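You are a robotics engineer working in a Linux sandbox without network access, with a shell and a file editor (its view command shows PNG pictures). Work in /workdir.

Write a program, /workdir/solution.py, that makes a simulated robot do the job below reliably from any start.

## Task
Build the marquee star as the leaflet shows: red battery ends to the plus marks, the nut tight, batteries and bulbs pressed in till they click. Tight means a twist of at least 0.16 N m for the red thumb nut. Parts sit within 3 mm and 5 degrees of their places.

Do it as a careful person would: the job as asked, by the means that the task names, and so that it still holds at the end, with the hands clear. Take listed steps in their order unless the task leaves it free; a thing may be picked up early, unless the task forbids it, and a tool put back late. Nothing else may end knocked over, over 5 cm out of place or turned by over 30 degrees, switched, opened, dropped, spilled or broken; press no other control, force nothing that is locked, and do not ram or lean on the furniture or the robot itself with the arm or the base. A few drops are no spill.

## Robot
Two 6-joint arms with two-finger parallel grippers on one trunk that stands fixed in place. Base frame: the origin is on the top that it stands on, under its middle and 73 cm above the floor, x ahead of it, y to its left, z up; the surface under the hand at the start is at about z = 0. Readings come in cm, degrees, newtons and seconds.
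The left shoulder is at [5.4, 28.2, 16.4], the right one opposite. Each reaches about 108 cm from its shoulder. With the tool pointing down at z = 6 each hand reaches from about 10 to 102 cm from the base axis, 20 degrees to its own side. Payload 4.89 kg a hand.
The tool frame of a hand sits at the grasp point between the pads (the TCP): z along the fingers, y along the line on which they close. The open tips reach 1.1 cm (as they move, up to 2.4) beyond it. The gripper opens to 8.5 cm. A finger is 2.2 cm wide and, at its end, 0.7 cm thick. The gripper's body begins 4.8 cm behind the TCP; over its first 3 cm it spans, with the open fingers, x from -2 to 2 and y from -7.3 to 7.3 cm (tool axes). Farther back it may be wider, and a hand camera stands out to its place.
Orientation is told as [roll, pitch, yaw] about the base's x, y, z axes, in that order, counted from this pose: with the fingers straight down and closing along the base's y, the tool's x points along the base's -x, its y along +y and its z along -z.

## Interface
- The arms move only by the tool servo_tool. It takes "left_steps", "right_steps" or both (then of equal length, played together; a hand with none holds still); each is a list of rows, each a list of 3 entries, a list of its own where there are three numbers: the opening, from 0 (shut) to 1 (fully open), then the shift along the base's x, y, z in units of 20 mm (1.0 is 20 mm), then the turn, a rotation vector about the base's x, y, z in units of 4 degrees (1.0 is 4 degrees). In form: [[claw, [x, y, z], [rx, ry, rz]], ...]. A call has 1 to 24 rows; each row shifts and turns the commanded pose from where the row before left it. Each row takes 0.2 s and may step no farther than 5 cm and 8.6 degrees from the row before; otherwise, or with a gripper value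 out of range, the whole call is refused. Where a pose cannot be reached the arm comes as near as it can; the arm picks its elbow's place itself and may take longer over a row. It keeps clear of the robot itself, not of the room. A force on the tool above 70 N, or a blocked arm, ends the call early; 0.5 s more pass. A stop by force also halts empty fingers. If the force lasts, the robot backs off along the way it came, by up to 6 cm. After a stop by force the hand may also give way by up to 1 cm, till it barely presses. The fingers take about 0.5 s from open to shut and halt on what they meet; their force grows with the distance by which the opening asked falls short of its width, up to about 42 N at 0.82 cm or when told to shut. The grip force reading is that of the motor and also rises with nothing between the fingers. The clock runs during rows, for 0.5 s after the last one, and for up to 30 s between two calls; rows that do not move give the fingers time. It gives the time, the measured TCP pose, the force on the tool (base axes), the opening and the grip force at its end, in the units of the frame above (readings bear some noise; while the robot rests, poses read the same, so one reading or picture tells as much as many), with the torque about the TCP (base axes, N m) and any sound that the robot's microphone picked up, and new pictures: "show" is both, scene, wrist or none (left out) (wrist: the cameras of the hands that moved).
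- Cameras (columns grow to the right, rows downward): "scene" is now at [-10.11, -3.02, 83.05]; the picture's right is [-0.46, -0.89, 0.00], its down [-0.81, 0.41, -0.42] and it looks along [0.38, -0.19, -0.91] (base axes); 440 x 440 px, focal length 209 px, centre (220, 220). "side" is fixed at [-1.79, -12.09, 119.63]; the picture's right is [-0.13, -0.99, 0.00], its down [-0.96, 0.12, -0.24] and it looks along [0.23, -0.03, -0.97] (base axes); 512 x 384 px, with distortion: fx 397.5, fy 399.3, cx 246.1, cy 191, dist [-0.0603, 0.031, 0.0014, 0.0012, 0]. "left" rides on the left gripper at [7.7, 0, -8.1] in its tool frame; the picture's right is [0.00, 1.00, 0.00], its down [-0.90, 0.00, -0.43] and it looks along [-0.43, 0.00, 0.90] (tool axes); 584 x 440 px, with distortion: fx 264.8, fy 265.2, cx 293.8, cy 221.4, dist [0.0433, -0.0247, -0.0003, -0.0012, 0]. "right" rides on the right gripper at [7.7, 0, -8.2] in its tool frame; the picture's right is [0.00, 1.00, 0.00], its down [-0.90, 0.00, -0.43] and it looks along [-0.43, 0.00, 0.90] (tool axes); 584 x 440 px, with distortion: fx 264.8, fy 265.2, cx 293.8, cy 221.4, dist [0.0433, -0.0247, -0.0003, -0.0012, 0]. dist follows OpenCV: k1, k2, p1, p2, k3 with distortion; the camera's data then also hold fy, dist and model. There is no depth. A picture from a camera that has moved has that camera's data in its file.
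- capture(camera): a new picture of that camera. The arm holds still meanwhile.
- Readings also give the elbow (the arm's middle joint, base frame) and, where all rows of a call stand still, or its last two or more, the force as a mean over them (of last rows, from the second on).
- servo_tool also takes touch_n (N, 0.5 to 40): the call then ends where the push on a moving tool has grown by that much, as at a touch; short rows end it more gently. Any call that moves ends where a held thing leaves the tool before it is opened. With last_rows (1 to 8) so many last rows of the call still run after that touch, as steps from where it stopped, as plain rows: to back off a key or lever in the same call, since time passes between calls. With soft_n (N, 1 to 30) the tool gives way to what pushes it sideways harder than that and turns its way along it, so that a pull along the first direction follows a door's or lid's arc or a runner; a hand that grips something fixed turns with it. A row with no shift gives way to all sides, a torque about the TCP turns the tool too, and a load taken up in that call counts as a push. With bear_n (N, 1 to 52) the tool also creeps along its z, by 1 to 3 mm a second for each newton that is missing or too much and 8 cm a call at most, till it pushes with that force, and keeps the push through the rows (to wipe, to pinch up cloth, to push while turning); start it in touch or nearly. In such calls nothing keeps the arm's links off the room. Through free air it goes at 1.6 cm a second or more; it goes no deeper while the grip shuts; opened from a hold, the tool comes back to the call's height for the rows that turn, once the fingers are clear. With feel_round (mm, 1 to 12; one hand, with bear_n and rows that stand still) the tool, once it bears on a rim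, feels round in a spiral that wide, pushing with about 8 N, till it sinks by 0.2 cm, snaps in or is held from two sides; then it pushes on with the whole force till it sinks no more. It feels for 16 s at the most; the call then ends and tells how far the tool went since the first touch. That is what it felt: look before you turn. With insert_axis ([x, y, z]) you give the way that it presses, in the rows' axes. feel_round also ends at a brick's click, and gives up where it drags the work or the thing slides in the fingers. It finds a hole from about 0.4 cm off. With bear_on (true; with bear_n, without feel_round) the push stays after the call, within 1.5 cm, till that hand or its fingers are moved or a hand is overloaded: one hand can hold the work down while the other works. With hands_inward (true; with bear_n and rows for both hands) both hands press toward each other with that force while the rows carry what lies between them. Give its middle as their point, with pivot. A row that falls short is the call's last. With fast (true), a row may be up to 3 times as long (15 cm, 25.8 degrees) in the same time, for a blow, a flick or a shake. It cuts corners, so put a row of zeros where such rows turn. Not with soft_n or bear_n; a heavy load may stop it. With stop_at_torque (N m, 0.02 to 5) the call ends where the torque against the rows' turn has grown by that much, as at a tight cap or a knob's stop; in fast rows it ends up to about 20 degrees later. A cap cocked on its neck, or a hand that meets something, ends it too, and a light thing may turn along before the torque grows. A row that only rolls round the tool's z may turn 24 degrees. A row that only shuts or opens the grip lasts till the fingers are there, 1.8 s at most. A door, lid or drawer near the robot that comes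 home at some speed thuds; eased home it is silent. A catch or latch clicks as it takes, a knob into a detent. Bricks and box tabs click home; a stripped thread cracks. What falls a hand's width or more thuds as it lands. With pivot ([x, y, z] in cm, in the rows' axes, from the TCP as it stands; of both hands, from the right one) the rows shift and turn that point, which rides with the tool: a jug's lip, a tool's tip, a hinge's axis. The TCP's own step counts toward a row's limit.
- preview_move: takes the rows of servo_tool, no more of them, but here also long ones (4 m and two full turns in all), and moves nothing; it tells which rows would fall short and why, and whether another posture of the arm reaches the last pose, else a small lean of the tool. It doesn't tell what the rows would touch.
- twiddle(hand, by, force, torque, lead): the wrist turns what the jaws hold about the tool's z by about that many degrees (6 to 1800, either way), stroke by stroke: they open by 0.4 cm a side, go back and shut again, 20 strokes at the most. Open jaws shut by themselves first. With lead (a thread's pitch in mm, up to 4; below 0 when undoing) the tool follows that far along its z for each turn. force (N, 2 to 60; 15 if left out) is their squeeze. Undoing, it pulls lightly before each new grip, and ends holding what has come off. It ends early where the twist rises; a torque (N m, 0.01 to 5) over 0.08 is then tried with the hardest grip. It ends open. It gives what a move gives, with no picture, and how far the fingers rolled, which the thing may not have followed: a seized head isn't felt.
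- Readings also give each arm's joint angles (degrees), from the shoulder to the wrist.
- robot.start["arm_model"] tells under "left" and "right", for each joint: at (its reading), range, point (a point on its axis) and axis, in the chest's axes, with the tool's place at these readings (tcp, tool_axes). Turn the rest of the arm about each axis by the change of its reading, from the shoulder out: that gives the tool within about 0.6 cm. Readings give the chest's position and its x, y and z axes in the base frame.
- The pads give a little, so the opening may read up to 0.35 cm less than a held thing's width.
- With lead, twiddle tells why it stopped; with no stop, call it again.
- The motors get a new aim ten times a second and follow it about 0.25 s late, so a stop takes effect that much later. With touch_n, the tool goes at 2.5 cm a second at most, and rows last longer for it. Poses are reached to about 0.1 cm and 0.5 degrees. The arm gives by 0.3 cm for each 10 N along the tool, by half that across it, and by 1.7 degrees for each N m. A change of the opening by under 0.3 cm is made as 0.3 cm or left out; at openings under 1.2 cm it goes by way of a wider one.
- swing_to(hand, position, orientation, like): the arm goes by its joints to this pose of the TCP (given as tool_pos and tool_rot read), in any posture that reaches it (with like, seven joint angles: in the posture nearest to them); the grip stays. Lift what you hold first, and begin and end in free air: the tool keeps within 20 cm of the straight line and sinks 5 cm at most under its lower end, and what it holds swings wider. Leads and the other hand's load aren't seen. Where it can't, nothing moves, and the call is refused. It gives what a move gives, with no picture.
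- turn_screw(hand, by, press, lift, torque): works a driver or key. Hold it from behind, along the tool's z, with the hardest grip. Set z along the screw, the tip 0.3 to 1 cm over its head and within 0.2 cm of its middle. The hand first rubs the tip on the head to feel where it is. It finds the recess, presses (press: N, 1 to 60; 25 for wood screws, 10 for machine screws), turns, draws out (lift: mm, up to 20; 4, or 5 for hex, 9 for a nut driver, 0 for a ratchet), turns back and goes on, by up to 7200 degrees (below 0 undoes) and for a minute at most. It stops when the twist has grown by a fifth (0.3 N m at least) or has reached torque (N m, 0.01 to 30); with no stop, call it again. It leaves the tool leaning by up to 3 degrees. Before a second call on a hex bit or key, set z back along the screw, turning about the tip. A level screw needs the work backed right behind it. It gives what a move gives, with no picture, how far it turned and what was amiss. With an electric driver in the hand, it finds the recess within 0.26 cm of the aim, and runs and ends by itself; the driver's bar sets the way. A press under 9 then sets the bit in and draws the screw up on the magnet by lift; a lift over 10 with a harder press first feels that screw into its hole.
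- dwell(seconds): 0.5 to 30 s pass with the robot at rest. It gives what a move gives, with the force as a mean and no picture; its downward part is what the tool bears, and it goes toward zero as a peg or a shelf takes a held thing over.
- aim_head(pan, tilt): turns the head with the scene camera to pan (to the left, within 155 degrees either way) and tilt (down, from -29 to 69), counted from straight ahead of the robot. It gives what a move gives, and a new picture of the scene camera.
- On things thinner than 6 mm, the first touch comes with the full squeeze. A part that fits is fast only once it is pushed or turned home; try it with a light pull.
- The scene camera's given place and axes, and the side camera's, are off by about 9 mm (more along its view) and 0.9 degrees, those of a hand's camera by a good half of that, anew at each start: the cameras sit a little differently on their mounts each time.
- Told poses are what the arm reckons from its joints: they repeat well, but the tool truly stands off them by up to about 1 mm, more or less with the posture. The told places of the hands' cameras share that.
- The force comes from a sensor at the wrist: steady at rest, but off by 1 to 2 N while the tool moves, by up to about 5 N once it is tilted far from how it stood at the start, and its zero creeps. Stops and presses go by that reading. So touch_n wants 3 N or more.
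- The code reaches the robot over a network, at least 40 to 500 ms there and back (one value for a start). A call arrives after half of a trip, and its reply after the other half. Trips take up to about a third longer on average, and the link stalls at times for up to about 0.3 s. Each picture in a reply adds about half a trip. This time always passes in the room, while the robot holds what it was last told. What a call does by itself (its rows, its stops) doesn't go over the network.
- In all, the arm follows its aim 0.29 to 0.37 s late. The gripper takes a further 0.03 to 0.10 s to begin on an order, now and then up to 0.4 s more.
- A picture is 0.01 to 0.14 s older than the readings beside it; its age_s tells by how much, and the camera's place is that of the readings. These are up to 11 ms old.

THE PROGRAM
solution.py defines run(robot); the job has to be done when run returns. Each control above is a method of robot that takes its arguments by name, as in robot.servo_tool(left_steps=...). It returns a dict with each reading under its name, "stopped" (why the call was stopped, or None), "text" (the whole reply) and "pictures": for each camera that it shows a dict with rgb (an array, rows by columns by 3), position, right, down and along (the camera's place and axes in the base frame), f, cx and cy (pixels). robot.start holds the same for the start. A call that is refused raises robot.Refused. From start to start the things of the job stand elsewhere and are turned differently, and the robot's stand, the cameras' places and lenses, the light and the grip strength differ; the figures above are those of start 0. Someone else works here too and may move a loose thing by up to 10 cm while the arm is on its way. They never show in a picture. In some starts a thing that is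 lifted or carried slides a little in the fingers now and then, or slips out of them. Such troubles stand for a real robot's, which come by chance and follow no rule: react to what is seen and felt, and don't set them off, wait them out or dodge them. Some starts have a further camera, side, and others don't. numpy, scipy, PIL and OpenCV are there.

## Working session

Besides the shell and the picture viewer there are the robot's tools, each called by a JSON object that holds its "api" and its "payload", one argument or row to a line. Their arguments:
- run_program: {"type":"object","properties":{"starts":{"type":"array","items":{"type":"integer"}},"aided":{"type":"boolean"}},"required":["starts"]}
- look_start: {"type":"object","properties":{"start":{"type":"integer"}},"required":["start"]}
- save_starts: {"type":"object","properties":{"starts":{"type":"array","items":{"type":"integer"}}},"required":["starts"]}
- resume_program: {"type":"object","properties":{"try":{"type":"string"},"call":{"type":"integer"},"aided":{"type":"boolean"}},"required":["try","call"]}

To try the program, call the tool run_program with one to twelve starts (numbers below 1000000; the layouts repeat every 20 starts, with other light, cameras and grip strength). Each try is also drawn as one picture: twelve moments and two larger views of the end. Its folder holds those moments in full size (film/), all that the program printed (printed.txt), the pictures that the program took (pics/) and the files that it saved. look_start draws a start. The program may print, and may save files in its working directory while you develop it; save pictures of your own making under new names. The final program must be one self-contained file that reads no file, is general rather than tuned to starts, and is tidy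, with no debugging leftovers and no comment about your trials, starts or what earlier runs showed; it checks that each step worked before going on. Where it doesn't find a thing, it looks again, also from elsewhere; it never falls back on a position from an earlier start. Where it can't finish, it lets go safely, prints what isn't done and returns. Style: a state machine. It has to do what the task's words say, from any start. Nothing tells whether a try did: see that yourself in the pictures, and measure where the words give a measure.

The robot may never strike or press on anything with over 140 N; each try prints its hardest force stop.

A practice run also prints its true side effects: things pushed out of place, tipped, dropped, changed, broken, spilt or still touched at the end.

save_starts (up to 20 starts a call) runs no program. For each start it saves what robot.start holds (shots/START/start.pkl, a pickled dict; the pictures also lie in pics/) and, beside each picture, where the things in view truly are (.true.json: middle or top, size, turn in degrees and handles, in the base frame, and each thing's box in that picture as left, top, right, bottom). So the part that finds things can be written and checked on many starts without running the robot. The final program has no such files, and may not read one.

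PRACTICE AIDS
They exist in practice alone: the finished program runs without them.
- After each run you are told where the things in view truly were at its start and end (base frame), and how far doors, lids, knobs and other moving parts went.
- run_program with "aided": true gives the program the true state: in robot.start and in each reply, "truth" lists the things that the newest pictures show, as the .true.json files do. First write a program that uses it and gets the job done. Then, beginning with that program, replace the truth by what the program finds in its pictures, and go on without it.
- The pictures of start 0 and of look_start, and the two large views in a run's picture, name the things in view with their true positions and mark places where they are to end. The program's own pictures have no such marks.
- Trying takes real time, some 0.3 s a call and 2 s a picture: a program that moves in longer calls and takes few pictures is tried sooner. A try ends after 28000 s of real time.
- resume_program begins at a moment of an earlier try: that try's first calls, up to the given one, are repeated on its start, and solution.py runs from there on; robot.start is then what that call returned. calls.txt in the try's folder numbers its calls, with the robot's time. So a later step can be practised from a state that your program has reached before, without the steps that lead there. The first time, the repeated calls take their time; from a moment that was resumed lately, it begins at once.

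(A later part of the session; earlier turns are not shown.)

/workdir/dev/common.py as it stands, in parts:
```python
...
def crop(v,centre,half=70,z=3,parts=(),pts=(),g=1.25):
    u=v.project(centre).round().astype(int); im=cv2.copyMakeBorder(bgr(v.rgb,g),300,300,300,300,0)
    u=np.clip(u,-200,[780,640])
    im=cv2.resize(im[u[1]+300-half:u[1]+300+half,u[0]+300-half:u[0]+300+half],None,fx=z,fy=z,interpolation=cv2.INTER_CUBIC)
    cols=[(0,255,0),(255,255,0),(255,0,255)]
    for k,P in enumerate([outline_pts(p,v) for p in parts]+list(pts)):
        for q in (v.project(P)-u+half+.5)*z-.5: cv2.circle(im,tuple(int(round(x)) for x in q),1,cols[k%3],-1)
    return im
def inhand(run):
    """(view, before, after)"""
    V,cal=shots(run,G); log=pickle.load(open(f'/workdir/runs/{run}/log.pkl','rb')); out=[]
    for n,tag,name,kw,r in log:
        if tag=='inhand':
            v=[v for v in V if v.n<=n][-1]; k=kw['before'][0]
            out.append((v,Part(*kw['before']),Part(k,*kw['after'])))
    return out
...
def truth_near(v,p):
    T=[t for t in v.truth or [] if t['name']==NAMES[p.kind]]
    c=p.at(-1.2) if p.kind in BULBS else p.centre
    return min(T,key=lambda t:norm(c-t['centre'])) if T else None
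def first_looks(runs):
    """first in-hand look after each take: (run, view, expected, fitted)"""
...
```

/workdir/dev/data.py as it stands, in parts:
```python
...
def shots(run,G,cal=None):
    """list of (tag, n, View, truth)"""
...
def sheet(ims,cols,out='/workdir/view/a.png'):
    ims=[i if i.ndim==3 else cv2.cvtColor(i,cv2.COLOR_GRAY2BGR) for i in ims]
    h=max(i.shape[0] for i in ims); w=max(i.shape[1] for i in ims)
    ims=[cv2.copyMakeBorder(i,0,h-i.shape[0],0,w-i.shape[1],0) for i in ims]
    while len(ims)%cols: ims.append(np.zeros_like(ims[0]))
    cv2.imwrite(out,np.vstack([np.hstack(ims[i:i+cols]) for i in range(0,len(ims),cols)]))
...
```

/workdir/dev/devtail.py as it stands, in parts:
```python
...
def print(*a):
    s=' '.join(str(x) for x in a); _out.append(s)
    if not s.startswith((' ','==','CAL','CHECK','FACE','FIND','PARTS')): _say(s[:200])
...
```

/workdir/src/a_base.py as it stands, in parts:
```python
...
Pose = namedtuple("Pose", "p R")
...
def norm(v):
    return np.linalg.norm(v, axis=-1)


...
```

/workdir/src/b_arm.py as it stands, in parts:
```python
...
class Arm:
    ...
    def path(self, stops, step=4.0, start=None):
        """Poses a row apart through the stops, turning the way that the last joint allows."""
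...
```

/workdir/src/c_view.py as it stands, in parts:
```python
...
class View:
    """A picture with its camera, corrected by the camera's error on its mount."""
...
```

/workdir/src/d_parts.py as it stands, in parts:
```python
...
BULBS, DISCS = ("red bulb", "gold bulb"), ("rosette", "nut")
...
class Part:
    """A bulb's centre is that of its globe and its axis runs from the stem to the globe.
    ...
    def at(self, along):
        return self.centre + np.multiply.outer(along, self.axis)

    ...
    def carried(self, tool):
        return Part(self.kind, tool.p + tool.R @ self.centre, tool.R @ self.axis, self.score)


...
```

View /workdir/view/a.png

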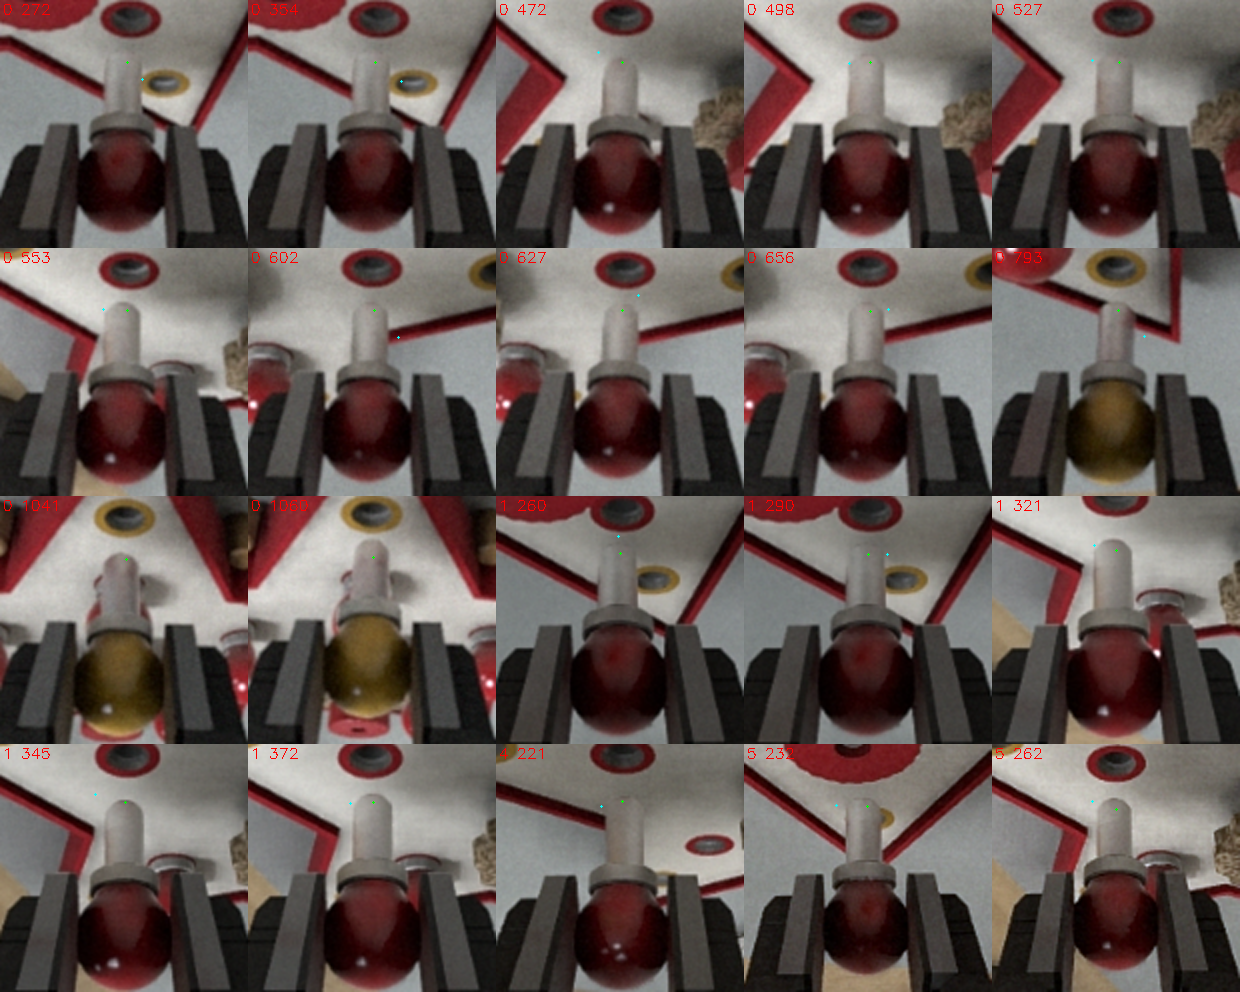

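```bash
cd /workdir && cat > dev/a.py <<'E'
from common import *
L=first_looks(['014_start%d'%i for i in (0,1,5,9)])
ims=[]
for r,v,b,a in L:
    p=b.carried(v.tool); t=truth_near(v,p); d=(t['centre']-p.at(-1.2*(b.kind in BULBS)))
    if norm(d)>0.24 or (b.kind in DISCS and t['tilt']>4):
        print(r,v.n,v.side,b.kind,'true-expected base',d,'tool',d@v.tool.R,'tilt',t['tilt'],'w',v.width)
        im=crop(v,p.at(-1.2*(b.kind in BULBS)),62,2,[p],g=1.5); cv2.putText(im,f'{r[-1]} {v.n}',(2,14),0,.5,(0,0,255)); ims.append(im)
sheet(ims[:15],5)
E
python dev/a.py
```

```text
014_start0 627 left red bulb true-expected base [-0.04 -0.33 -0.21] tool [-0.18 -0.04  0.35] tilt 1 w 2.19
014_start0 656 left red bulb true-expected base [-0.12 -0.09 -0.23] tool [ 0.04 -0.12  0.24] tilt 2 w 2.19
014_start0 729 left red bulb true-expected base [-0.02 -0.23 -0.27] tool [-0.06 -0.03  0.35] tilt 1 w 2.19
014_start0 883 left gold bulb true-expected base [ 0.    0.12 -0.57] tool [ 0.39 -0.03  0.43] tilt 0 w 2.19
014_start0 1060 left gold bulb true-expected base [-0.03  0.08 -0.39] tool [ 0.26 -0.05  0.31] tilt 0 w 2.19
014_start1 345 left red bulb true-expected base [-0.07 -0.23 -0.04] tool [-0.19 -0.01  0.16] tilt 1 w 2.21
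014_start1 519 left gold bulb true-expected base [-0.05  0.13 -0.21] tool [ 0.23 -0.05  0.1 ] tilt 1 w 2.21
014_start1 594 left gold bulb true-expected base [ 0.03 -0.61  0.5 ] tool [-0.77  0.06 -0.13] tilt 12 w 2.25
014_start5 98 left keeper true-expected base [ 0.17 -0.01  0.22] tool [-0.17 -0.01 -0.22] tilt 0 w 1.8
014_start5 363 left red bulb true-expected base [ 0.13 -0.06  0.2 ] tool [-0.15  0.13 -0.14] tilt 0 w 2.2
014_start5 455 left gold bulb true-expected base [0.17 0.23 0.06] tool [ 0.17  0.17 -0.17] tilt 1 w 2.29
014_start5 548 left gold bulb true-expected base [0.17 0.22 0.05] tool [ 0.21  0.04 -0.18] tilt 1 w 2.2
014_start9 255 left rosette true-expected base [ 0.02  0.03 -0.02] tool [-0.03  0.03  0.01] tilt 5 w 4.13
014_start9 273 left nut true-expected base [-0.03 -0.08 -0.18] tool [ 0.06 -0.02  0.19] tilt 10 w 2.5
014_start9 580 left gold bulb true-expected base [0.22 0.12 0.  ] tool [ 0.21  0.   -0.15] tilt 2 w 2.24
014_start9 737 left gold bulb true-expected base [0.24 0.14 0.09] tool [ 0.19  0.07 -0.21] tilt 0 w 2.21
```

View /workdir/view/a.png

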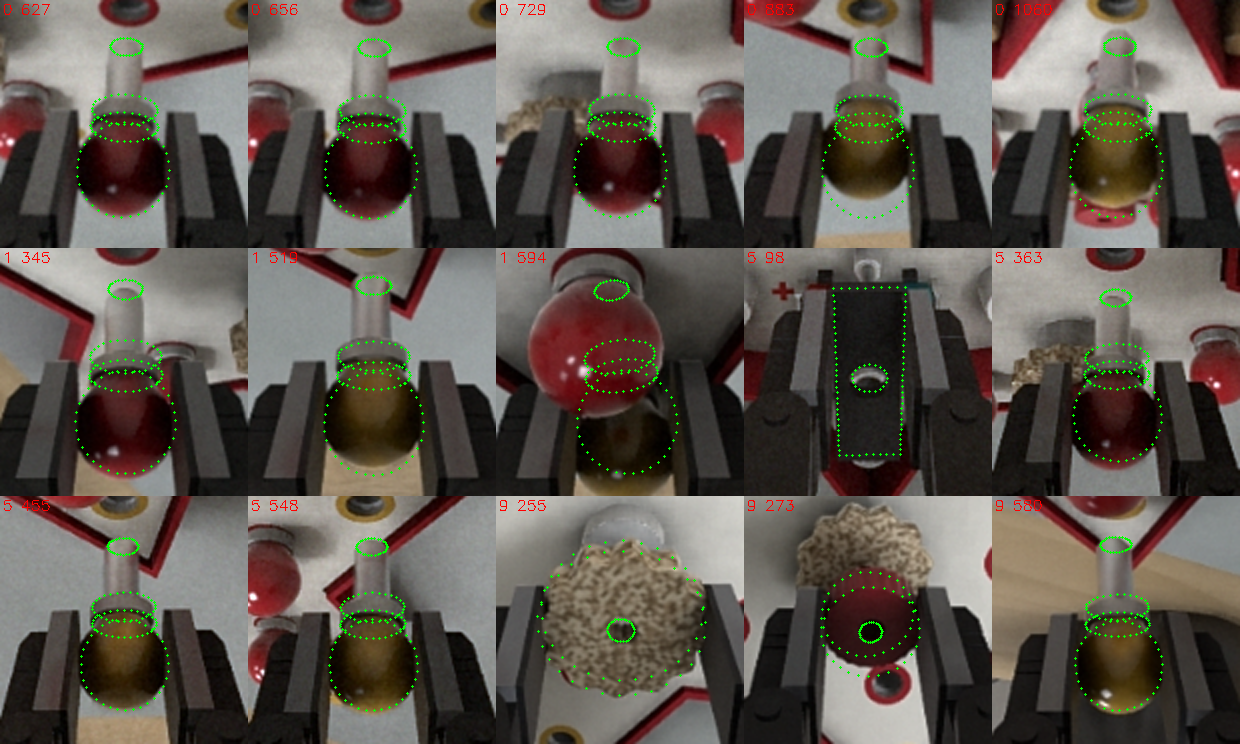

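```bash
cd /workdir && cat > dev/t20.py <<'E'
from common import *
import time
RUNS=['014_start%d'%i for i in (0,1,4,5,9)]+['013_start13']
if not os.path.exists('/tmp/inhand.pkl'):
    out=[]
    for run in RUNS:
        V,_=shots(run,G); log=pickle.load(open(f'/workdir/runs/{run}/log.pkl','rb'))
        # told-minus-true offset near the star from the checks of bulbs
        for r,v,b,a in first_looks([run]):
            if run=='014_start1' and v.n>560: continue
            t=truth_near(v,b.carried(v.tool))
            out.append(dict(run=run,n=v.n,pic=dict(rgb=v.rgb,position=v.eye,right=v.axes[:,0],down=v.axes[:,1],along=v.axes[:,2],f=v.focal[0],fy=v.focal[1],cx=v.middle[0],cy=v.middle[1],dist=v.dist),tool=tuple(v.tool),b=(b.kind,b.centre,b.axis),t=t,w=v.width))
    pickle.dump(out,open('/tmp/inhand.pkl','wb'))
D=pickle.load(open('/tmp/inhand.pkl','rb'))
for d in D: d['v']=View(d['pic'],np.zeros(6),np.ones(3),Pose(*d['tool']),d['w']); d['p']=Part(*d['b']).carried(d['v'].tool)
if __name__=='__main__':
    ims=[]
    for d in [d for d in D if d['p'].kind in BULBS][::9][:6]:
        v=d['v']; ims.append(crop(v,d['p'].at(-1.3),55,4,g=1.8))
    sheet(ims,3); print(len(D))
E
python dev/t20.py
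```

```text
90
```

View /workdir/view/a.png

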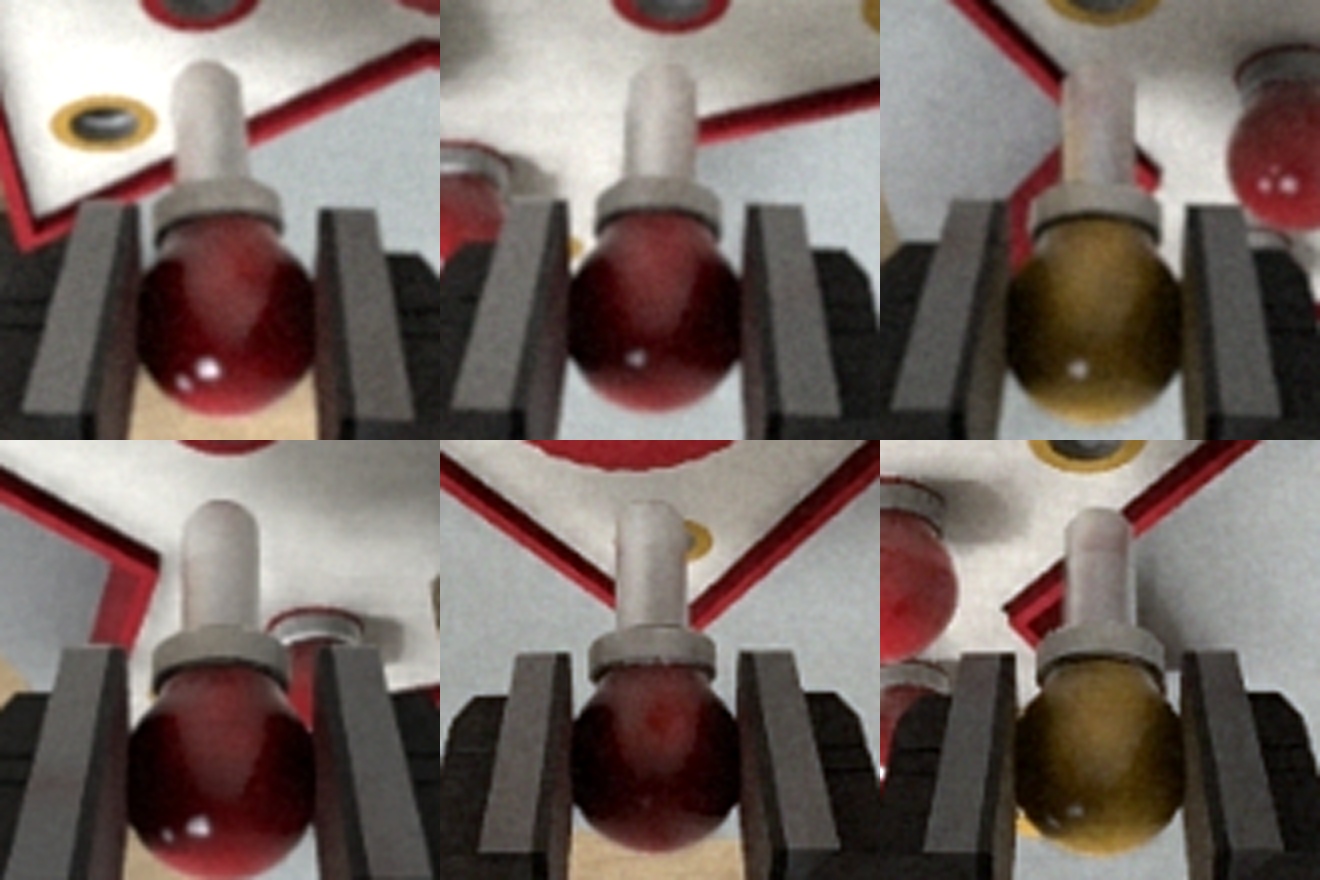

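```bash
cd /workdir && wc -l src/*.py dev/*.py && cat src/a_base.py src/b_arm.py
```

```text
   121 src/a_base.py
   164 src/b_arm.py
   206 src/c_view.py
   182 src/d_parts.py
   189 src/e_bench.py
    69 src/f_grasp.py
   176 src/g_worker.py
   360 src/h_steps.py
   196 src/i_job.py
     9 dev/a.py
    30 dev/ba.py
    62 dev/common.py
    33 dev/data.py
    98 dev/devtail.py
     5 dev/e.py
     8 dev/edit.py
    49 dev/ex_collect.py
    21 dev/ex_park.py
    45 dev/exbase.py
    15 dev/grid.py
    74 dev/lib.py
    23 dev/logtail.py
    20 dev/m1.py
    24 dev/m2.py
    32 dev/m3.py
    18 dev/m4.py
    10 dev/m5.py
    14 dev/mont.py
    11 dev/recal.py
    17 dev/rect.py
     4 dev/resume.py
     6 dev/t1.py
    14 dev/t10.py
    20 dev/t11.py
    14 dev/t12.py
    18 dev/t13.py
     7 dev/t14.py
    14 dev/t2.py
    20 dev/t20.py
    34 dev/t3.py
    21 dev/t4.py
    41 dev/t5.py
    22 dev/t6.py
    15 dev/t7.py
    33 dev/t8.py
     6 dev/t9.py
     8 dev/truths.py
  2578 total
"""Builds the marquee star: batteries, keeper, face, rosette, nut, red bulbs, gold bulbs.

Lengths are in cm, angles in degrees, forces in newtons.
"""
from collections import namedtuple
from dataclasses import dataclass
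from enum import Enum
from functools import cached_property
from itertools import product

import cv2
import numpy as np
from scipy.optimize import least_squares
from scipy.spatial.distance import cdist
from scipy.spatial.transform import Rotation

# ---------------------------------------------------------------- geometry

EX, EY, UP = np.eye(3)
FINGERS_DOWN = np.diag([-1.0, 1.0, -1.0])
Pose = namedtuple("Pose", "p R")


class Trouble(Exception):
    """A step did not go as it should; the state machine decides what follows."""


class OutOfReach(Trouble):
    """This arm cannot get there; the other one may."""


def vec(*values):
    return np.array(values, float)


def norm(v):
    return np.linalg.norm(v, axis=-1)


def unit(v):
    return v / (norm(v)[..., None] + 1e-12)


def wrap(angle, period=360.0):
    return (angle + period / 2) % period - period / 2


def rotation(vector):
    return Rotation.from_rotvec(vector, degrees=True).as_matrix()


def rotation_vector(R):
    return Rotation.from_matrix(R).as_rotvec(degrees=True)


def angle_between(a, b):
    return np.degrees(np.arccos(np.clip(np.sum(unit(a) * unit(b), -1), -1, 1)))


def swing(a, b):
    """The smallest rotation vector that takes direction a to direction b."""
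    return unit(np.cross(a, b)) * angle_between(a, b)


def bearing(v):
    return np.degrees(np.arctan2(v[1], v[0]))


def direction(yaw, rise=0.0):
    yaw, rise = np.broadcast_arrays(np.radians(yaw), np.radians(rise))
    return np.stack([np.cos(yaw) * np.cos(rise), np.sin(yaw) * np.cos(rise), np.sin(rise)], -1)


def attitude(yaw, pitch=0.0):
    """Tool axes; a positive pitch leans the wrist toward the yaw and lifts the camera's side."""
    return rotation(yaw * UP) @ rotation(pitch * EY) @ FINGERS_DOWN


def lean_and_yaw(R):
    lean = swing(-UP, R[:, 2])
    return lean, bearing(rotation(-lean) @ -R[:, 0])


def shifted(pose, shift):
    return Pose(pose.p + shift, pose.R)


def circle(centre, radius, count, start=0.0):
    return centre + radius * direction(start + np.linspace(0, 360, count, endpoint=False))


def line(a, b, step):
    return np.linspace(a, b, int(norm(np.subtract(b, a)) / step) + 2)


# ---------------------------------------------------------------- the kit

BOARD_TOP, TRAY_FLOOR, SOCKET_TOP, FACE_TOP, WALL_TOP, STUD_TOP = 0.9, 1.3, 3.3, 3.7, 3.9, 7.2
SOCKETS = np.vstack([circle(SOCKET_TOP * UP, r, 5) for r in (5.59, 9.385)])
POSTS = circle(SOCKET_TOP * UP, 5.5, 5, 36)
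PLUS_MARKS = np.array([[2.08, -3.55, TRAY_FLOOR], [-2.08, -3.55, TRAY_FLOOR]])


def star_outline(tip, notch, z, step):
    corners = [r * direction(36.0 * k) + z * UP for k, r in zip(range(11), [tip, notch] * 6)]
    return np.vstack([line(a, b, step)[:-1] for a, b in zip(corners, corners[1:])])


@dataclass
class Frame:
    """A place and a turn about the vertical."""
    origin: np.ndarray
    yaw: float

    def to_base(self, points):
        return self.origin + np.asarray(points, float) @ rotation(self.yaw * UP).T

    def from_base(self, points):
        return (np.asarray(points, float) - self.origin) @ rotation(self.yaw * UP)


# ---------------------------------------------------------------- the arms

FULL_OPENING = 8.53
CAMERA_AT = vec(7.7, 0.0, -8.1)
WRIST_LENGTH, WRIST_OFFSET, TWIST_LIMIT = 24.2, 13.4, 168.0


def tip_reach(width):
    """How far the fingertips stand beyond the TCP at this opening."""
    return float(np.interp(width, [0, 1.3, 2.5, 4.3, 6.5, 8.53], [2.41, 2.43, 2.41, 2.2, 1.8, 1.12]))


class Arm:
    """One arm with its gripper and hand camera. It keeps track of the pose last commanded."""

    def __init__(self, robot, side):
        self.robot, self.side = robot, side
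        self.inward = 1.0 if side == "right" else -1.0
        self.foot = vec(*robot.start["arm_model"][side]["point"][0])
        self.reply = robot.start
        self.aim = self.pose
        self.aim_weight = 1
        self.opening = FULL_OPENING
        self.mount = np.zeros(6)
        self.gains = np.ones(3)
        self.clicks = 0

    def send(self, control, **arguments):
        try:
            self.reply = getattr(self.robot, control)(**arguments)
        except self.robot.Refused as refusal:
            raise Trouble(f"the {self.side} arm refused a move: {refusal}") from refusal
        self.clicks += any(sound in self.reply["text"].partition("heard:")[2] for sound in ("snap", "click"))

    def reading(self, name):
        return np.array(self.reply[f"{self.side}_{name}"], float)

    @property
    def pose(self):
        turn = Rotation.from_euler("xyz", self.reading("tool_rot"), degrees=True).as_matrix()
        return Pose(self.reading("tool_pos"), turn @ FINGERS_DOWN)

    @property
    def width(self):
        return float(self.reading("grip_width"))

    @property
    def stopped(self):
        return self.reply["stopped"] is not None

    def wrist(self, pose):
        """The wrist's centre, the arm plane's normal and the axis of the last joint but one."""
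        centre = pose.p - WRIST_LENGTH * pose.R[:, 2]
        out = (centre - self.foot)[:2]
        aside = np.degrees(np.arcsin(min(1.0, WRIST_OFFSET / norm(out))))
        across = direction(bearing(out) - self.inward * aside + 90)
        return centre, across, unit(np.cross(pose.R[:, 2], across))

    def twist(self, pose):
        """The angle of the last joint."""
        axis = self.wrist(pose)[2]
        return np.degrees(np.arctan2(-axis @ pose.R[:, 1], -axis @ pose.R[:, 0]))

    def path(self, stops, step=4.0, start=None):
        """Poses a row apart through the stops, turning the way that the last joint allows."""
        poses, here = [], start or self.aim
        for there in stops:
            (lean0, yaw0), (lean1, yaw1) = lean_and_yaw(here.R), lean_and_yaw(there.R)
            expected = self.twist(there) - self.twist(here) + bearing(
                (self.wrist(there)[1] @ rotation(bearing(self.wrist(here)[1]) * UP)))
            spin = expected + wrap(yaw1 - yaw0 - expected)
            turning = np.hypot(spin, norm(lean1 - lean0)) + 0.25 * min(abs(spin), norm(lean1 - lean0))
            count = int(max(norm(there.p - here.p) / step, turning / 8.0)) + 1
            for t in np.arange(1, count + 1) / count:
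                R = rotation(lean0 + t * (lean1 - lean0)) @ attitude(yaw0 + t * spin)
                poses.append(Pose(here.p + t * (there.p - here.p), R))
            here = there
        return poses

    def rows(self, poses):
        claw = float(np.clip(self.opening / FULL_OPENING, 0, 1))
        return [[claw, ((b.p - a.p) / 2).tolist(), (rotation_vector(b.R @ a.R.T) / 4).tolist()]
                for a, b in zip([self.aim] + poses, poses)]

    def can_follow(self, poses):
        """Whether the arm reaches all these poses in turn without meeting the robot."""
        if max(abs(self.twist(pose)) for pose in poses) > max(TWIST_LIMIT, abs(self.twist(self.aim)) + 1):
            return False
        chosen = np.unique(np.linspace(0, len(poses) - 1, 24).round().astype(int))
        try:
            reply = self.robot.preview_move(**{self.side + "_steps": self.rows([poses[i] for i in chosen])})
        except self.robot.Refused:
            return False
        return "every row is in reach" in reply["text"]

    def follow(self, poses, picture=False, **options):
        """Runs along the poses; returns whether the last one was reached without a stop."""
        for first in range(0, len(poses), 24):
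            part, before = poses[first:first + 24], self.aim
            show = "wrist" if picture and first + 24 >= len(poses) else "none"
            self.send("servo_tool", **{self.side + "_steps": self.rows(part)}, show=show, **options)
            self.aim = part[-1]
            if "bear_n" in options or "soft_n" in options or "out of reach" in self.reply["text"]:
                self.lose_aim()
                return False
            if self.stopped:
                if "on the row's line" in self.reply["stopped"]:
                    way = unit(self.aim.p - before.p)
                    self.aim = Pose(before.p + way * ((self.pose.p - before.p) @ way), self.aim.R)
                    self.aim_weight = min(self.aim_weight, 2)
                else:
                    self.lose_aim()
                return False
        return True

    def lose_aim(self):
        self.aim, self.aim_weight = self.pose, 0

    def settle_aim(self):
        """In free air the measured pose tells where the commanded one lies."""
        share = 1.0 / (self.aim_weight + 1)
        self.aim_weight = min(self.aim_weight + 1, 9)
        turn = rotation(share * rotation_vector(self.pose.R @ self.aim.R.T))
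        self.aim = Pose(self.aim.p + share * (self.pose.p - self.aim.p), turn @ self.aim.R)

    def glide(self, poses, picture=False):
        """A move through free air that ends at rest."""
        if not self.follow(poses + poses[-1:], picture):
            raise Trouble(f"the {self.side} arm was stopped on its way")
        self.settle_aim()

    def move(self, *stops, step=4.0, picture=False):
        self.glide(self.path(stops, step), picture)

    def rise(self, height):
        """Goes straight up by this much, or as far as the arm reaches."""
        poses = self.path([shifted(self.aim, height * UP)], 1.0)
        if not self.follow(poses + poses[-1:]) and self.stopped:
            raise Trouble(f"the {self.side} arm was stopped as it rose")
        self.settle_aim()

    def feel(self, pose, force=4.0, step=0.25):
        """Goes straight toward the pose till it touches; returns whether it touched."""
        return not self.follow(self.path([pose], step), touch_n=force)

    def grip(self, opening):
        self.opening = opening
        self.follow([self.aim])

    def view(self):
        """The hand camera's picture from where the arm now rests."""
        pictures = self.reply.get("pictures", {})
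        if self.side not in pictures or self.reply is self.robot.start:
            pictures = self.robot.capture(camera=self.side)["pictures"]
        return View(pictures[self.side], self.mount, self.gains, self.pose, self.width)


def looking_at(target, distance, yaw, pitch):
    """The tool pose whose camera sees the target from this distance, clear of the fingers."""
    R = attitude(yaw, pitch)
    sight = R @ vec(-np.sin(np.radians(12)), 0, np.cos(np.radians(12)))
    return Pose(target - distance * sight - R @ CAMERA_AT, R)
```

```bash
cd /workdir && cat src/c_view.py src/d_parts.py
```

```text
# ---------------------------------------------------------------- pictures

FINGER_ROW = 252


def ramp(values, low, high):
    return np.clip((values - low) / (high - low), 0, 1)


class View:
    """A picture with its camera, corrected by the camera's error on its mount."""

    def __init__(self, picture, mount, gains, tool, width):
        self.rgb = picture["rgb"].astype(np.float32) * gains.astype(np.float32)
        u, _, vt = np.linalg.svd(np.array([picture["right"], picture["down"], picture["along"]], float).T)
        self.told = Pose(vec(*picture["position"]), u @ vt)
        self.focal = vec(picture["f"], picture.get("fy", picture["f"]))
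        self.middle = vec(picture["cx"], picture["cy"])
        self.dist = vec(*picture.get("dist", np.zeros(5)))
        self.tool, self.width = tool, width
        self.remount(mount)

    def remount(self, mount):
        self.eye = self.told.p + self.told.R @ mount[:3]
        self.axes = self.told.R @ rotation(mount[3:6])

    def project(self, points):
        d = (points - self.eye) @ self.axes
        depth = np.maximum(d[..., 2], 1e-3)
        x, y = np.clip(d[..., 0] / depth, -1.6, 1.6), np.clip(d[..., 1] / depth, -1.2, 1.2)
        k1, k2, p1, p2, k3 = self.dist
        r2 = x * x + y * y
        k = 1 + r2 * (k1 + r2 * (k2 + r2 * k3))
        return self.middle + self.focal * np.stack([x * k + 2 * p1 * x * y + p2 * (r2 + 2 * x * x),
                                                    y * k + 2 * p2 * x * y + p1 * (r2 + 2 * y * y)], -1)

    def at_height(self, point, z):
        """Where the line of sight through a point passes the height z."""
        ray = point - self.eye
        return self.eye + ray * (z - self.eye[2]) / ray[2]

    def sample(self, image, pixels):
        grid = pixels.reshape(-1, pixels.shape[-2], 2).astype(np.float32)
        values = cv2.remap(image, grid, None, cv2.INTER_LINEAR)
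        return values.reshape(pixels.shape[:-1] + image.shape[2:])

    def from_above(self, image, centre, half, cell):
        """The image laid on the level plane through centre; rows run along x, columns along y."""
        steps = np.arange(-round(half / cell), round(half / cell) + 1) * cell
        return self.sample(image, self.project(centre + steps[:, None, None] * EX + steps[None, :, None] * EY))

    @cached_property
    def smooth(self):
        return cv2.GaussianBlur(self.rgb, (0, 0), 0.7)

    @cached_property
    def white(self):
        return self.rgb.min(2)

    @cached_property
    def red(self):
        r, g, b = np.moveaxis(self.smooth, 2, 0)
        return ramp((r - 2 * np.maximum(g, b) + b) / (r + 8), 0.1, 0.45)

    @cached_property
    def gold(self):
        r, g, b = np.moveaxis(self.smooth, 2, 0)
        return ramp((r - b) / (r + 4), 0.42, 0.64) * ramp(g / (r + 4), 0.5, 0.64)

    @cached_property
    def teal(self):
        r, g, b = np.moveaxis(self.smooth, 2, 0)
        return ramp((np.minimum(g, b) - r) / (g + 8), 0.08, 0.4)

    @cached_property
    def tones(self):
        """Logarithms of the colours: their differences do not depend on the light."""
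        return np.log(cv2.GaussianBlur(self.rgb, (0, 0), 0.6) + 12)

    @cached_property
    def pale(self):
        return self.tones.min(2)

    @cached_property
    def bright(self):
        return self.tones.max(2)

    @cached_property
    def tint(self):
        return self.bright - self.pale

    @cached_property
    def ink(self):
        return np.minimum(self.tint, 0.8)

    @cached_property
    def beige(self):
        r, g, b = np.moveaxis(self.smooth, 2, 0)
        return ramp((r - b) / (r + 4), 0.02, 0.2) * ramp((r - b) / (r + 4), 0.5, 0.36)

    @cached_property
    def glitter(self):
        speckle = self.bright - cv2.medianBlur(self.bright, 5)
        return ramp(cv2.GaussianBlur(np.minimum(np.abs(speckle), 0.1) * self.beige, (0, 0), 1.5), 0.015, 0.05)

    @cached_property
    def dark(self):
        return ramp(cv2.blur(self.bright, (61, 61)) - self.bright, 0.25, 0.55) * (1 - self.beige)

    def ray(self, pixel):
        matrix = np.array([[self.focal[0], 0, self.middle[0]], [0, self.focal[1], self.middle[1]], [0, 0, 1]])
        return self.axes @ np.r_[cv2.undistortPoints(vec([pixel]), matrix, self.dist).ravel(), 1]

    def spots(self, image, size, z):
        """The places at height z where the image has a blob of about this size."""
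        blur = 0.5 * size * self.focal[0] / (self.eye[2] - z)
        level = cv2.GaussianBlur(image, (0, 0), blur)
        peaks = (level > 0.42) & (level >= cv2.dilate(level, np.ones((int(2 * blur) * 2 + 1,) * 2)))
        _, _, _, pixels = cv2.connectedComponentsWithStats(peaks[:FINGER_ROW].astype(np.uint8))
        return [self.at_height(self.eye + self.ray(pixel), z) for pixel in pixels[1:]]

    def sees(self, points, margin=0.0):
        """Whether the points, with this much room around them, lie in the picture above the fingers."""
        u, v = np.moveaxis(self.project(points), -1, 0)
        room = margin * self.focal[0] / norm(points - self.eye)
        return (u > room) & (u < self.rgb.shape[1] - room) & (v > room) & (v < FINGER_ROW - room)


def best_match(scores):
    """The peak of a square score map, as an offset from its middle in cells, and its height."""
    i, j = np.unravel_index(scores.argmax(), scores.shape)
    if not (0 < i < len(scores) - 1 and 0 < j < len(scores) - 1):
        return np.zeros(3), 0.0
    offset = [(a - c) / (2 * (a - 2 * b + c) - 1e-9) for a, b, c in (scores[i - 1:i + 2, j], scores[i, j - 1:j + 2])]
    return vec(i + offset[0], j + offset[1], 0) - (len(scores) - 1) / 2 * (EX + EY), scores[i, j]


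def find_ring(view, image, centre, search, radii=(0.57, 0.87), cell=0.04):
    """The pixel at the middle of a bright level ring near centre, or None."""
    size = round((radii[1] + 0.15) / cell)
    steps = np.arange(-size, size + 1) * cell
    r = np.hypot(steps[:, None], steps[None, :])
    ring = cv2.GaussianBlur(((r > radii[0]) & (r < radii[1])).astype(np.float32), (0, 0), 1.2)
    patch = view.from_above(image, centre, size * cell + search, cell)
    scores = cv2.matchTemplate(patch, ring, cv2.TM_CCOEFF_NORMED, mask=(r < size * cell).astype(np.float32))
    offset, score = best_match(np.nan_to_num(scores, nan=0.0, posinf=0.0, neginf=0.0))
    return view.project(centre + cell * offset) if score > 0.68 else None


def find_star(view, image, z, outline, cell=0.25):
    """The frame in which a star's outline best fits the image, and the score of that fit."""
    centre = view.at_height(view.eye + view.axes @ vec(0, -0.2, 1), z)
    plan = cv2.GaussianBlur(view.from_above(image, centre, 45, cell), (0, 0), 1.2)
    plan += np.random.default_rng(0).normal(0, 0.02, plan.shape).astype(np.float32)
    size, found = round(16 / cell), []
    for yaw in np.arange(-36.0, 36.0, 2.0):
        drawn = np.zeros((2 * size + 1, 2 * size + 1), np.float32)
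        rows, columns = (Frame(np.zeros(3), yaw).to_base(outline)[:, :2] / cell + size).round().astype(int).T
        drawn[rows, columns] = 1
        offset, score = best_match(cv2.matchTemplate(plan, cv2.GaussianBlur(drawn, (0, 0), 1.8), cv2.TM_CCOEFF_NORMED))
        found.append((score, yaw, centre + cell * offset))
    score, yaw, place = max(found, key=lambda f: f[0])
    return Frame(place * (EX + EY), yaw), score


def fit_camera(views, tray, mount):
    """Fits the camera's error on its mount and the tray's frame to the rims of the sockets."""
    def misfit(q):
        sockets = Frame(q[6:9], q[9]).to_base(SOCKETS)
        for view in views:
            view.remount(q[:6])
        return np.concatenate([view.project(sockets[k]) - pixel for view, k, pixel in rims]
                              + [q[:3] / 2.0, q[3:6] / 2.0, q[8:9] / 0.08])

    q = np.r_[mount, tray.origin, tray.yaw]
    for search in (1.7, 0.5):
        sockets = Frame(q[6:9], q[9]).to_base(SOCKETS)
        rims = [(view, k, find_ring(view, view.white, sockets[k], search))
                for view in views for k in range(len(sockets))]
        rims = [rim for rim in rims if rim[2] is not None]
        if len(rims) < 4 * len(views):
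            raise Trouble("too few sockets of the tray were seen")
        q = least_squares(misfit, q, loss="cauchy", f_scale=1.0, x_scale=[1, 1, 1, 3, 3, 3, 1, 1, 1, 3]).x
    return q[:6], Frame(q[6:9], q[9]), np.median(np.abs(misfit(q)))


def face_plus_marks(views, tray):
    """The tray's frame turned by fifths so that the plus marks lie where the kit has them."""
    def redness(frame):
        marks = frame.to_base(PLUS_MARKS)[:, None] + circle(np.zeros(3), 0.12, 6)
        return np.mean([view.sample(view.red, view.project(marks)).mean(1) for view in views], 0).min()

    best = max((Frame(tray.origin, wrap(tray.yaw + 72 * k)) for k in range(5)), key=redness)
    if redness(best) < 0.2:
        raise Trouble("the plus marks were not seen")
    return best


def white_balance(views, tray):
    """Gains for red, green and blue that make the rims of the sockets neutral."""
    rims = tray.to_base(SOCKETS[:5])[:, None] + circle(np.zeros(3), 0.72, 12)
    colours = np.vstack([view.sample(view.smooth, view.project(rims)).reshape(-1, 3) for view in views])
    bright = colours[(colours.min(1) > np.median(colours.min(1))) & (colours.max(1) < 250)]
    return np.median(bright.mean(1, keepdims=True) / bright, 0) if len(bright) > 20 else np.ones(3)


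# ---------------------------------------------------------------- the parts and how they look

GLOBE, COLLAR, STEM_END = 1.15, 1.65, 3.55
BULBS, DISCS = ("red bulb", "gold bulb"), ("rosette", "nut")
WIDTHS = {"red bulb": 2.3, "gold bulb": 2.3, "battery": 1.4, "keeper": 1.8, "rosette": 4.2, "nut": 2.5, "face": 2.8}


def balls(points, radius):
    return np.c_[np.reshape(points, (-1, 3)), np.broadcast_to(radius, np.size(points) // 3)]


# Each kind as a cluster of balls: across the axis (level), across it again, along it, radius.
BULB_BODY = balls(np.outer([0, -1.35, -2.1, -2.6, -3.1], UP), [GLOBE, 0.82, 0.5, 0.5, 0.5])
BODIES = {"red bulb": BULB_BODY, "gold bulb": BULB_BODY,
          "battery": balls(np.outer(np.linspace(-1.85, 1.85, 7), UP), 0.7),
          "keeper": balls([(x, 0, z) for x in (-0.68, 0, 0.68) for z in np.linspace(-2.68, 2.68, 11)], 0.22),
          "rosette": balls(np.vstack([circle(0 * UP, 1.65, 14), circle(0 * UP, 0.8, 5)]), 0.45),
          "nut": balls([circle(z * UP, r, 10) for z, r in ((-0.3, 0.55), (0.0, 0.9), (0.3, 0.9))], 0.35)}


def body(kind, centre, axis):
    """The centres of a kind's balls for many poses at once."""
    level = unit(np.cross(UP, axis) + 1e-6 * EY)
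    return centre[..., None, :] + BODIES[kind][:, :3] @ np.stack([level, np.cross(axis, level), axis], -2)


@dataclass(eq=False)
class Part:
    """A bulb's centre is that of its globe and its axis runs from the stem to the globe.

    A battery's axis points to its red end, a keeper's along its length, a disc's along its hole.
    """
    kind: str
    centre: np.ndarray
    axis: np.ndarray
    score: float = 0.0

    def at(self, along):
        return self.centre + np.multiply.outer(along, self.axis)

    @property
    def balls(self):
        return balls(body(self.kind, self.centre, self.axis), BODIES[self.kind][:, 3])

    def in_hand(self, tool):
        return Part(self.kind, (self.centre - tool.p) @ tool.R, self.axis @ tool.R, self.score)

    def carried(self, tool):
        return Part(self.kind, tool.p + tool.R @ self.centre, tool.R @ self.axis, self.score)


class Edges:
    """Contrasts across the edges that a round part would show in a view, for many poses at once."""

    def __init__(self, view, centre, axis, blur):
        self.view, self.centre, self.axis = view, centre[:, None], axis[:, None]
        self.sight = unit(view.eye - self.centre)
        self.side = unit(np.cross(self.axis, self.sight) + 1e-6)
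        self.front = np.cross(self.side, self.axis)
        self.facing = np.sign(np.sum(self.axis * self.sight, -1, keepdims=True))
        self.gap = blur + 1.1 * norm(view.eye - centre.mean(0)) / view.focal[0]

    def across(self, image, points, outward):
        inner, outer = self.view.sample(image, self.view.project(points + np.multiply.outer([-self.gap, self.gap], outward)))
        return inner - outer

    def radial(self, angles, front=None):
        angles = np.radians(angles)[:, None]
        return np.cos(angles) * (self.front if front is None else front) + np.sin(angles) * self.side

    def ball(self, image, radius):
        outward = self.radial(np.linspace(-140, 140, 24), np.cross(self.sight, self.side))
        return self.across(image, self.centre + radius * outward, outward)

    def sides(self, image, start, end, radius, count):
        along = np.repeat(np.linspace(start, end, count), 2)[:, None]
        outward = self.radial(np.tile([-90, 90], count))
        return self.across(image, self.centre + along * self.axis + radius * outward, outward)

    def seam(self, image, along, radius, way):
        """The near half of a circle round the axis, crossed along the axis."""
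        points = self.centre + along * self.axis + radius * self.radial(np.linspace(-60, 60, 7))
        return self.across(image, points, way * self.axis + 0 * points)

    def end(self, image, along, radius, way, count=7):
        """The half of an end's rim that belongs to the outline."""
        outward = -way * self.facing * self.radial(np.linspace(-75, 75, count))
        return self.across(image, self.centre + along * self.axis + radius * outward, 0.8 * (outward + way * self.axis))

    def mean(self, image, offsets):
        return self.view.sample(image, self.view.project(self.centre + offsets)).mean(1)

    def on_ball(self, image, radius):
        return self.mean(image, radius * self.radial(np.linspace(-135, 135, 10), np.cross(self.sight, self.side)))

    def on_band(self, image, along, radius):
        return self.mean(image, along * self.axis + radius * self.radial(np.linspace(-50, 50, 6)))

    def on_end(self, image, along, radius):
        return self.mean(image, self.facing * along * self.axis + radius * self.radial(np.arange(0, 360, 30)))

    def ring(self, image, along, radius):
        outward = self.radial(np.arange(0, 360, 30))
        return self.across(image, self.centre + self.facing * along * self.axis + radius * outward, outward)


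def lighter(contrast, scale=0.4):
    return np.tanh(contrast / scale).mean(1)


def differing(contrast):
    return np.tanh(np.abs(contrast).max(2) / 0.3).mean(1)


def bulb_score(e, colour, radius):
    pale, tones = e.view.pale, e.view.tones
    collar = (lighter(e.seam(pale, -1.09, 0.86, 1), 0.6) + lighter(e.seam(pale, -1.59, 0.86, -1), 0.6)
              + lighter(e.sides(pale, -1.2, -1.5, 0.86, 3))) / 3
    flanks, tip = e.sides(tones, -2.0, -3.25, 0.485, 7), e.end(tones, -3.58, 0.38, -1)
    stem = 0.4 * differing(flanks) + 0.35 * lighter(flanks[..., 2]) + 0.25 * differing(tip)
    neutral = ramp(e.on_band(e.view.tint, -1.36, 0.86), 0.45, 0.15)
    return (0.5 * e.ball(colour, radius).mean(1) + neutral * (0.27 * collar + 0.23 * stem)) * ramp(e.on_ball(colour, 0.8), -0.2, 0.8)


def battery_score(e):
    red, teal = e.view.red, e.view.teal
    return (0.35 * e.sides(teal, -2.3, 0.8, 0.7, 10).mean(1) + 0.25 * e.sides(red, 1.2, 2.3, 0.7, 4).mean(1)
            + 0.1 * e.seam(red, 1.0, 0.7, -1).mean(1) + 0.1 * e.seam(teal, 1.0, 0.7, 1).mean(1)
            + 0.1 * e.seam(red, 2.45, 0.7, 1).mean(1) + 0.1 * e.seam(teal, -2.45, 0.7, -1).mean(1))


def nut_score(e):
    outline = sum(e.end(e.view.red, along, 1.23, way, 12).mean(1) for along, way in ((0.65, 1), (-0.3, -1))) / 2
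    hole = -lighter(e.ring(e.view.bright, 0.65, 0.28), 0.6)
    return (0.6 * outline + 0.4 * hole) * ramp(e.on_end(e.view.red, 0.65, 0.75), -0.2, 0.8)


def rosette_score(e):
    outline = sum(e.end(e.view.glitter, 0.3 * way, 2.12, way, 12).mean(1) for way in (1, -1))
    hole = -lighter(e.ring(e.view.bright, 0.45, 0.335), 0.6)
    return (0.5 * outline + 0.5 * hole) * ramp(e.on_end(e.view.beige, 0.45, 1.2), -0.2, 0.7)


def keeper_score(e):
    level = unit(np.cross(UP, e.axis))
    top = e.centre + 0.2 * np.cross(e.axis, level)
    along, across = np.linspace(-2.6, 2.6, 9)[:, None] * e.axis, np.linspace(-0.7, 0.7, 5)[:, None] * level
    rims = [(top + along + 0.9 * way * level, way * level) for way in (1, -1)]
    rims += [(top + across + 2.9 * way * e.axis, way * e.axis) for way in (1, -1)]
    outline = [-lighter(e.across(e.view.bright, points, outward + 0 * points)) for points, outward in rims]
    outward = np.concatenate([np.cos(a) * level + np.sin(a) * e.axis for a in np.arange(12) * np.pi / 6], 1)
    return 0.2 * sum(outline) + 0.2 * lighter(e.across(e.view.bright, top + 0.48 * outward, outward))


SCORES = {"red bulb": lambda e: bulb_score(e, e.view.red, 1.115),
          "gold bulb": lambda e: bulb_score(e, e.view.gold, 1.095),
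          "battery": battery_score, "keeper": keeper_score, "nut": nut_score, "rosette": rosette_score}
LEAST_SCORE = {"red bulb": 0.53, "gold bulb": 0.34, "battery": 0.48, "keeper": 0.46, "nut": 0.64, "rosette": 0.56}
SIGNS = [("teal", 0.9, ["battery"]), ("gold", 1.15, ["gold bulb"]), ("red", 1.15, ["red bulb", "nut"]),
         ("glitter", 2.0, ["rosette"]), ("dark", 1.3, ["keeper"])]


def fit_part(guess, views, shift, turn, cost, rounds=18):
    """The pose near the guess whose edges best match the views, found by an evolving population.

    cost(kind, centres, axes) weighs against poses that are unlikely for other reasons.
    """
    random = np.random.default_rng(0)
    centre, axis = np.tile(guess.centre, (12, 1)), np.tile(guess.axis, (12, 1))
    for k in range(rounds):
        spread, count = 0.76 ** k, 100 if k == 0 else 14
        steps = random.normal(size=(2, 12 * count, 3)) * random.uniform(0.2, 1.2, (2, 12 * count, 1)) * spread
        steps[:, :12] = 0
        centre = np.tile(centre, (count, 1)) + shift * steps[0]
        axis = unit(np.tile(axis, (count, 1)) + turn * steps[1])
        scores = np.mean([SCORES[guess.kind](Edges(view, centre, axis, 0.5 * shift * spread ** 1.5))
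                          for view in views], 0)
        best = np.argsort(-scores + cost(guess.kind, centre, axis))[:12]
        centre, axis = centre[best], axis[best]
    return Part(guess.kind, centre[0], axis[0], scores[best[0]])
```

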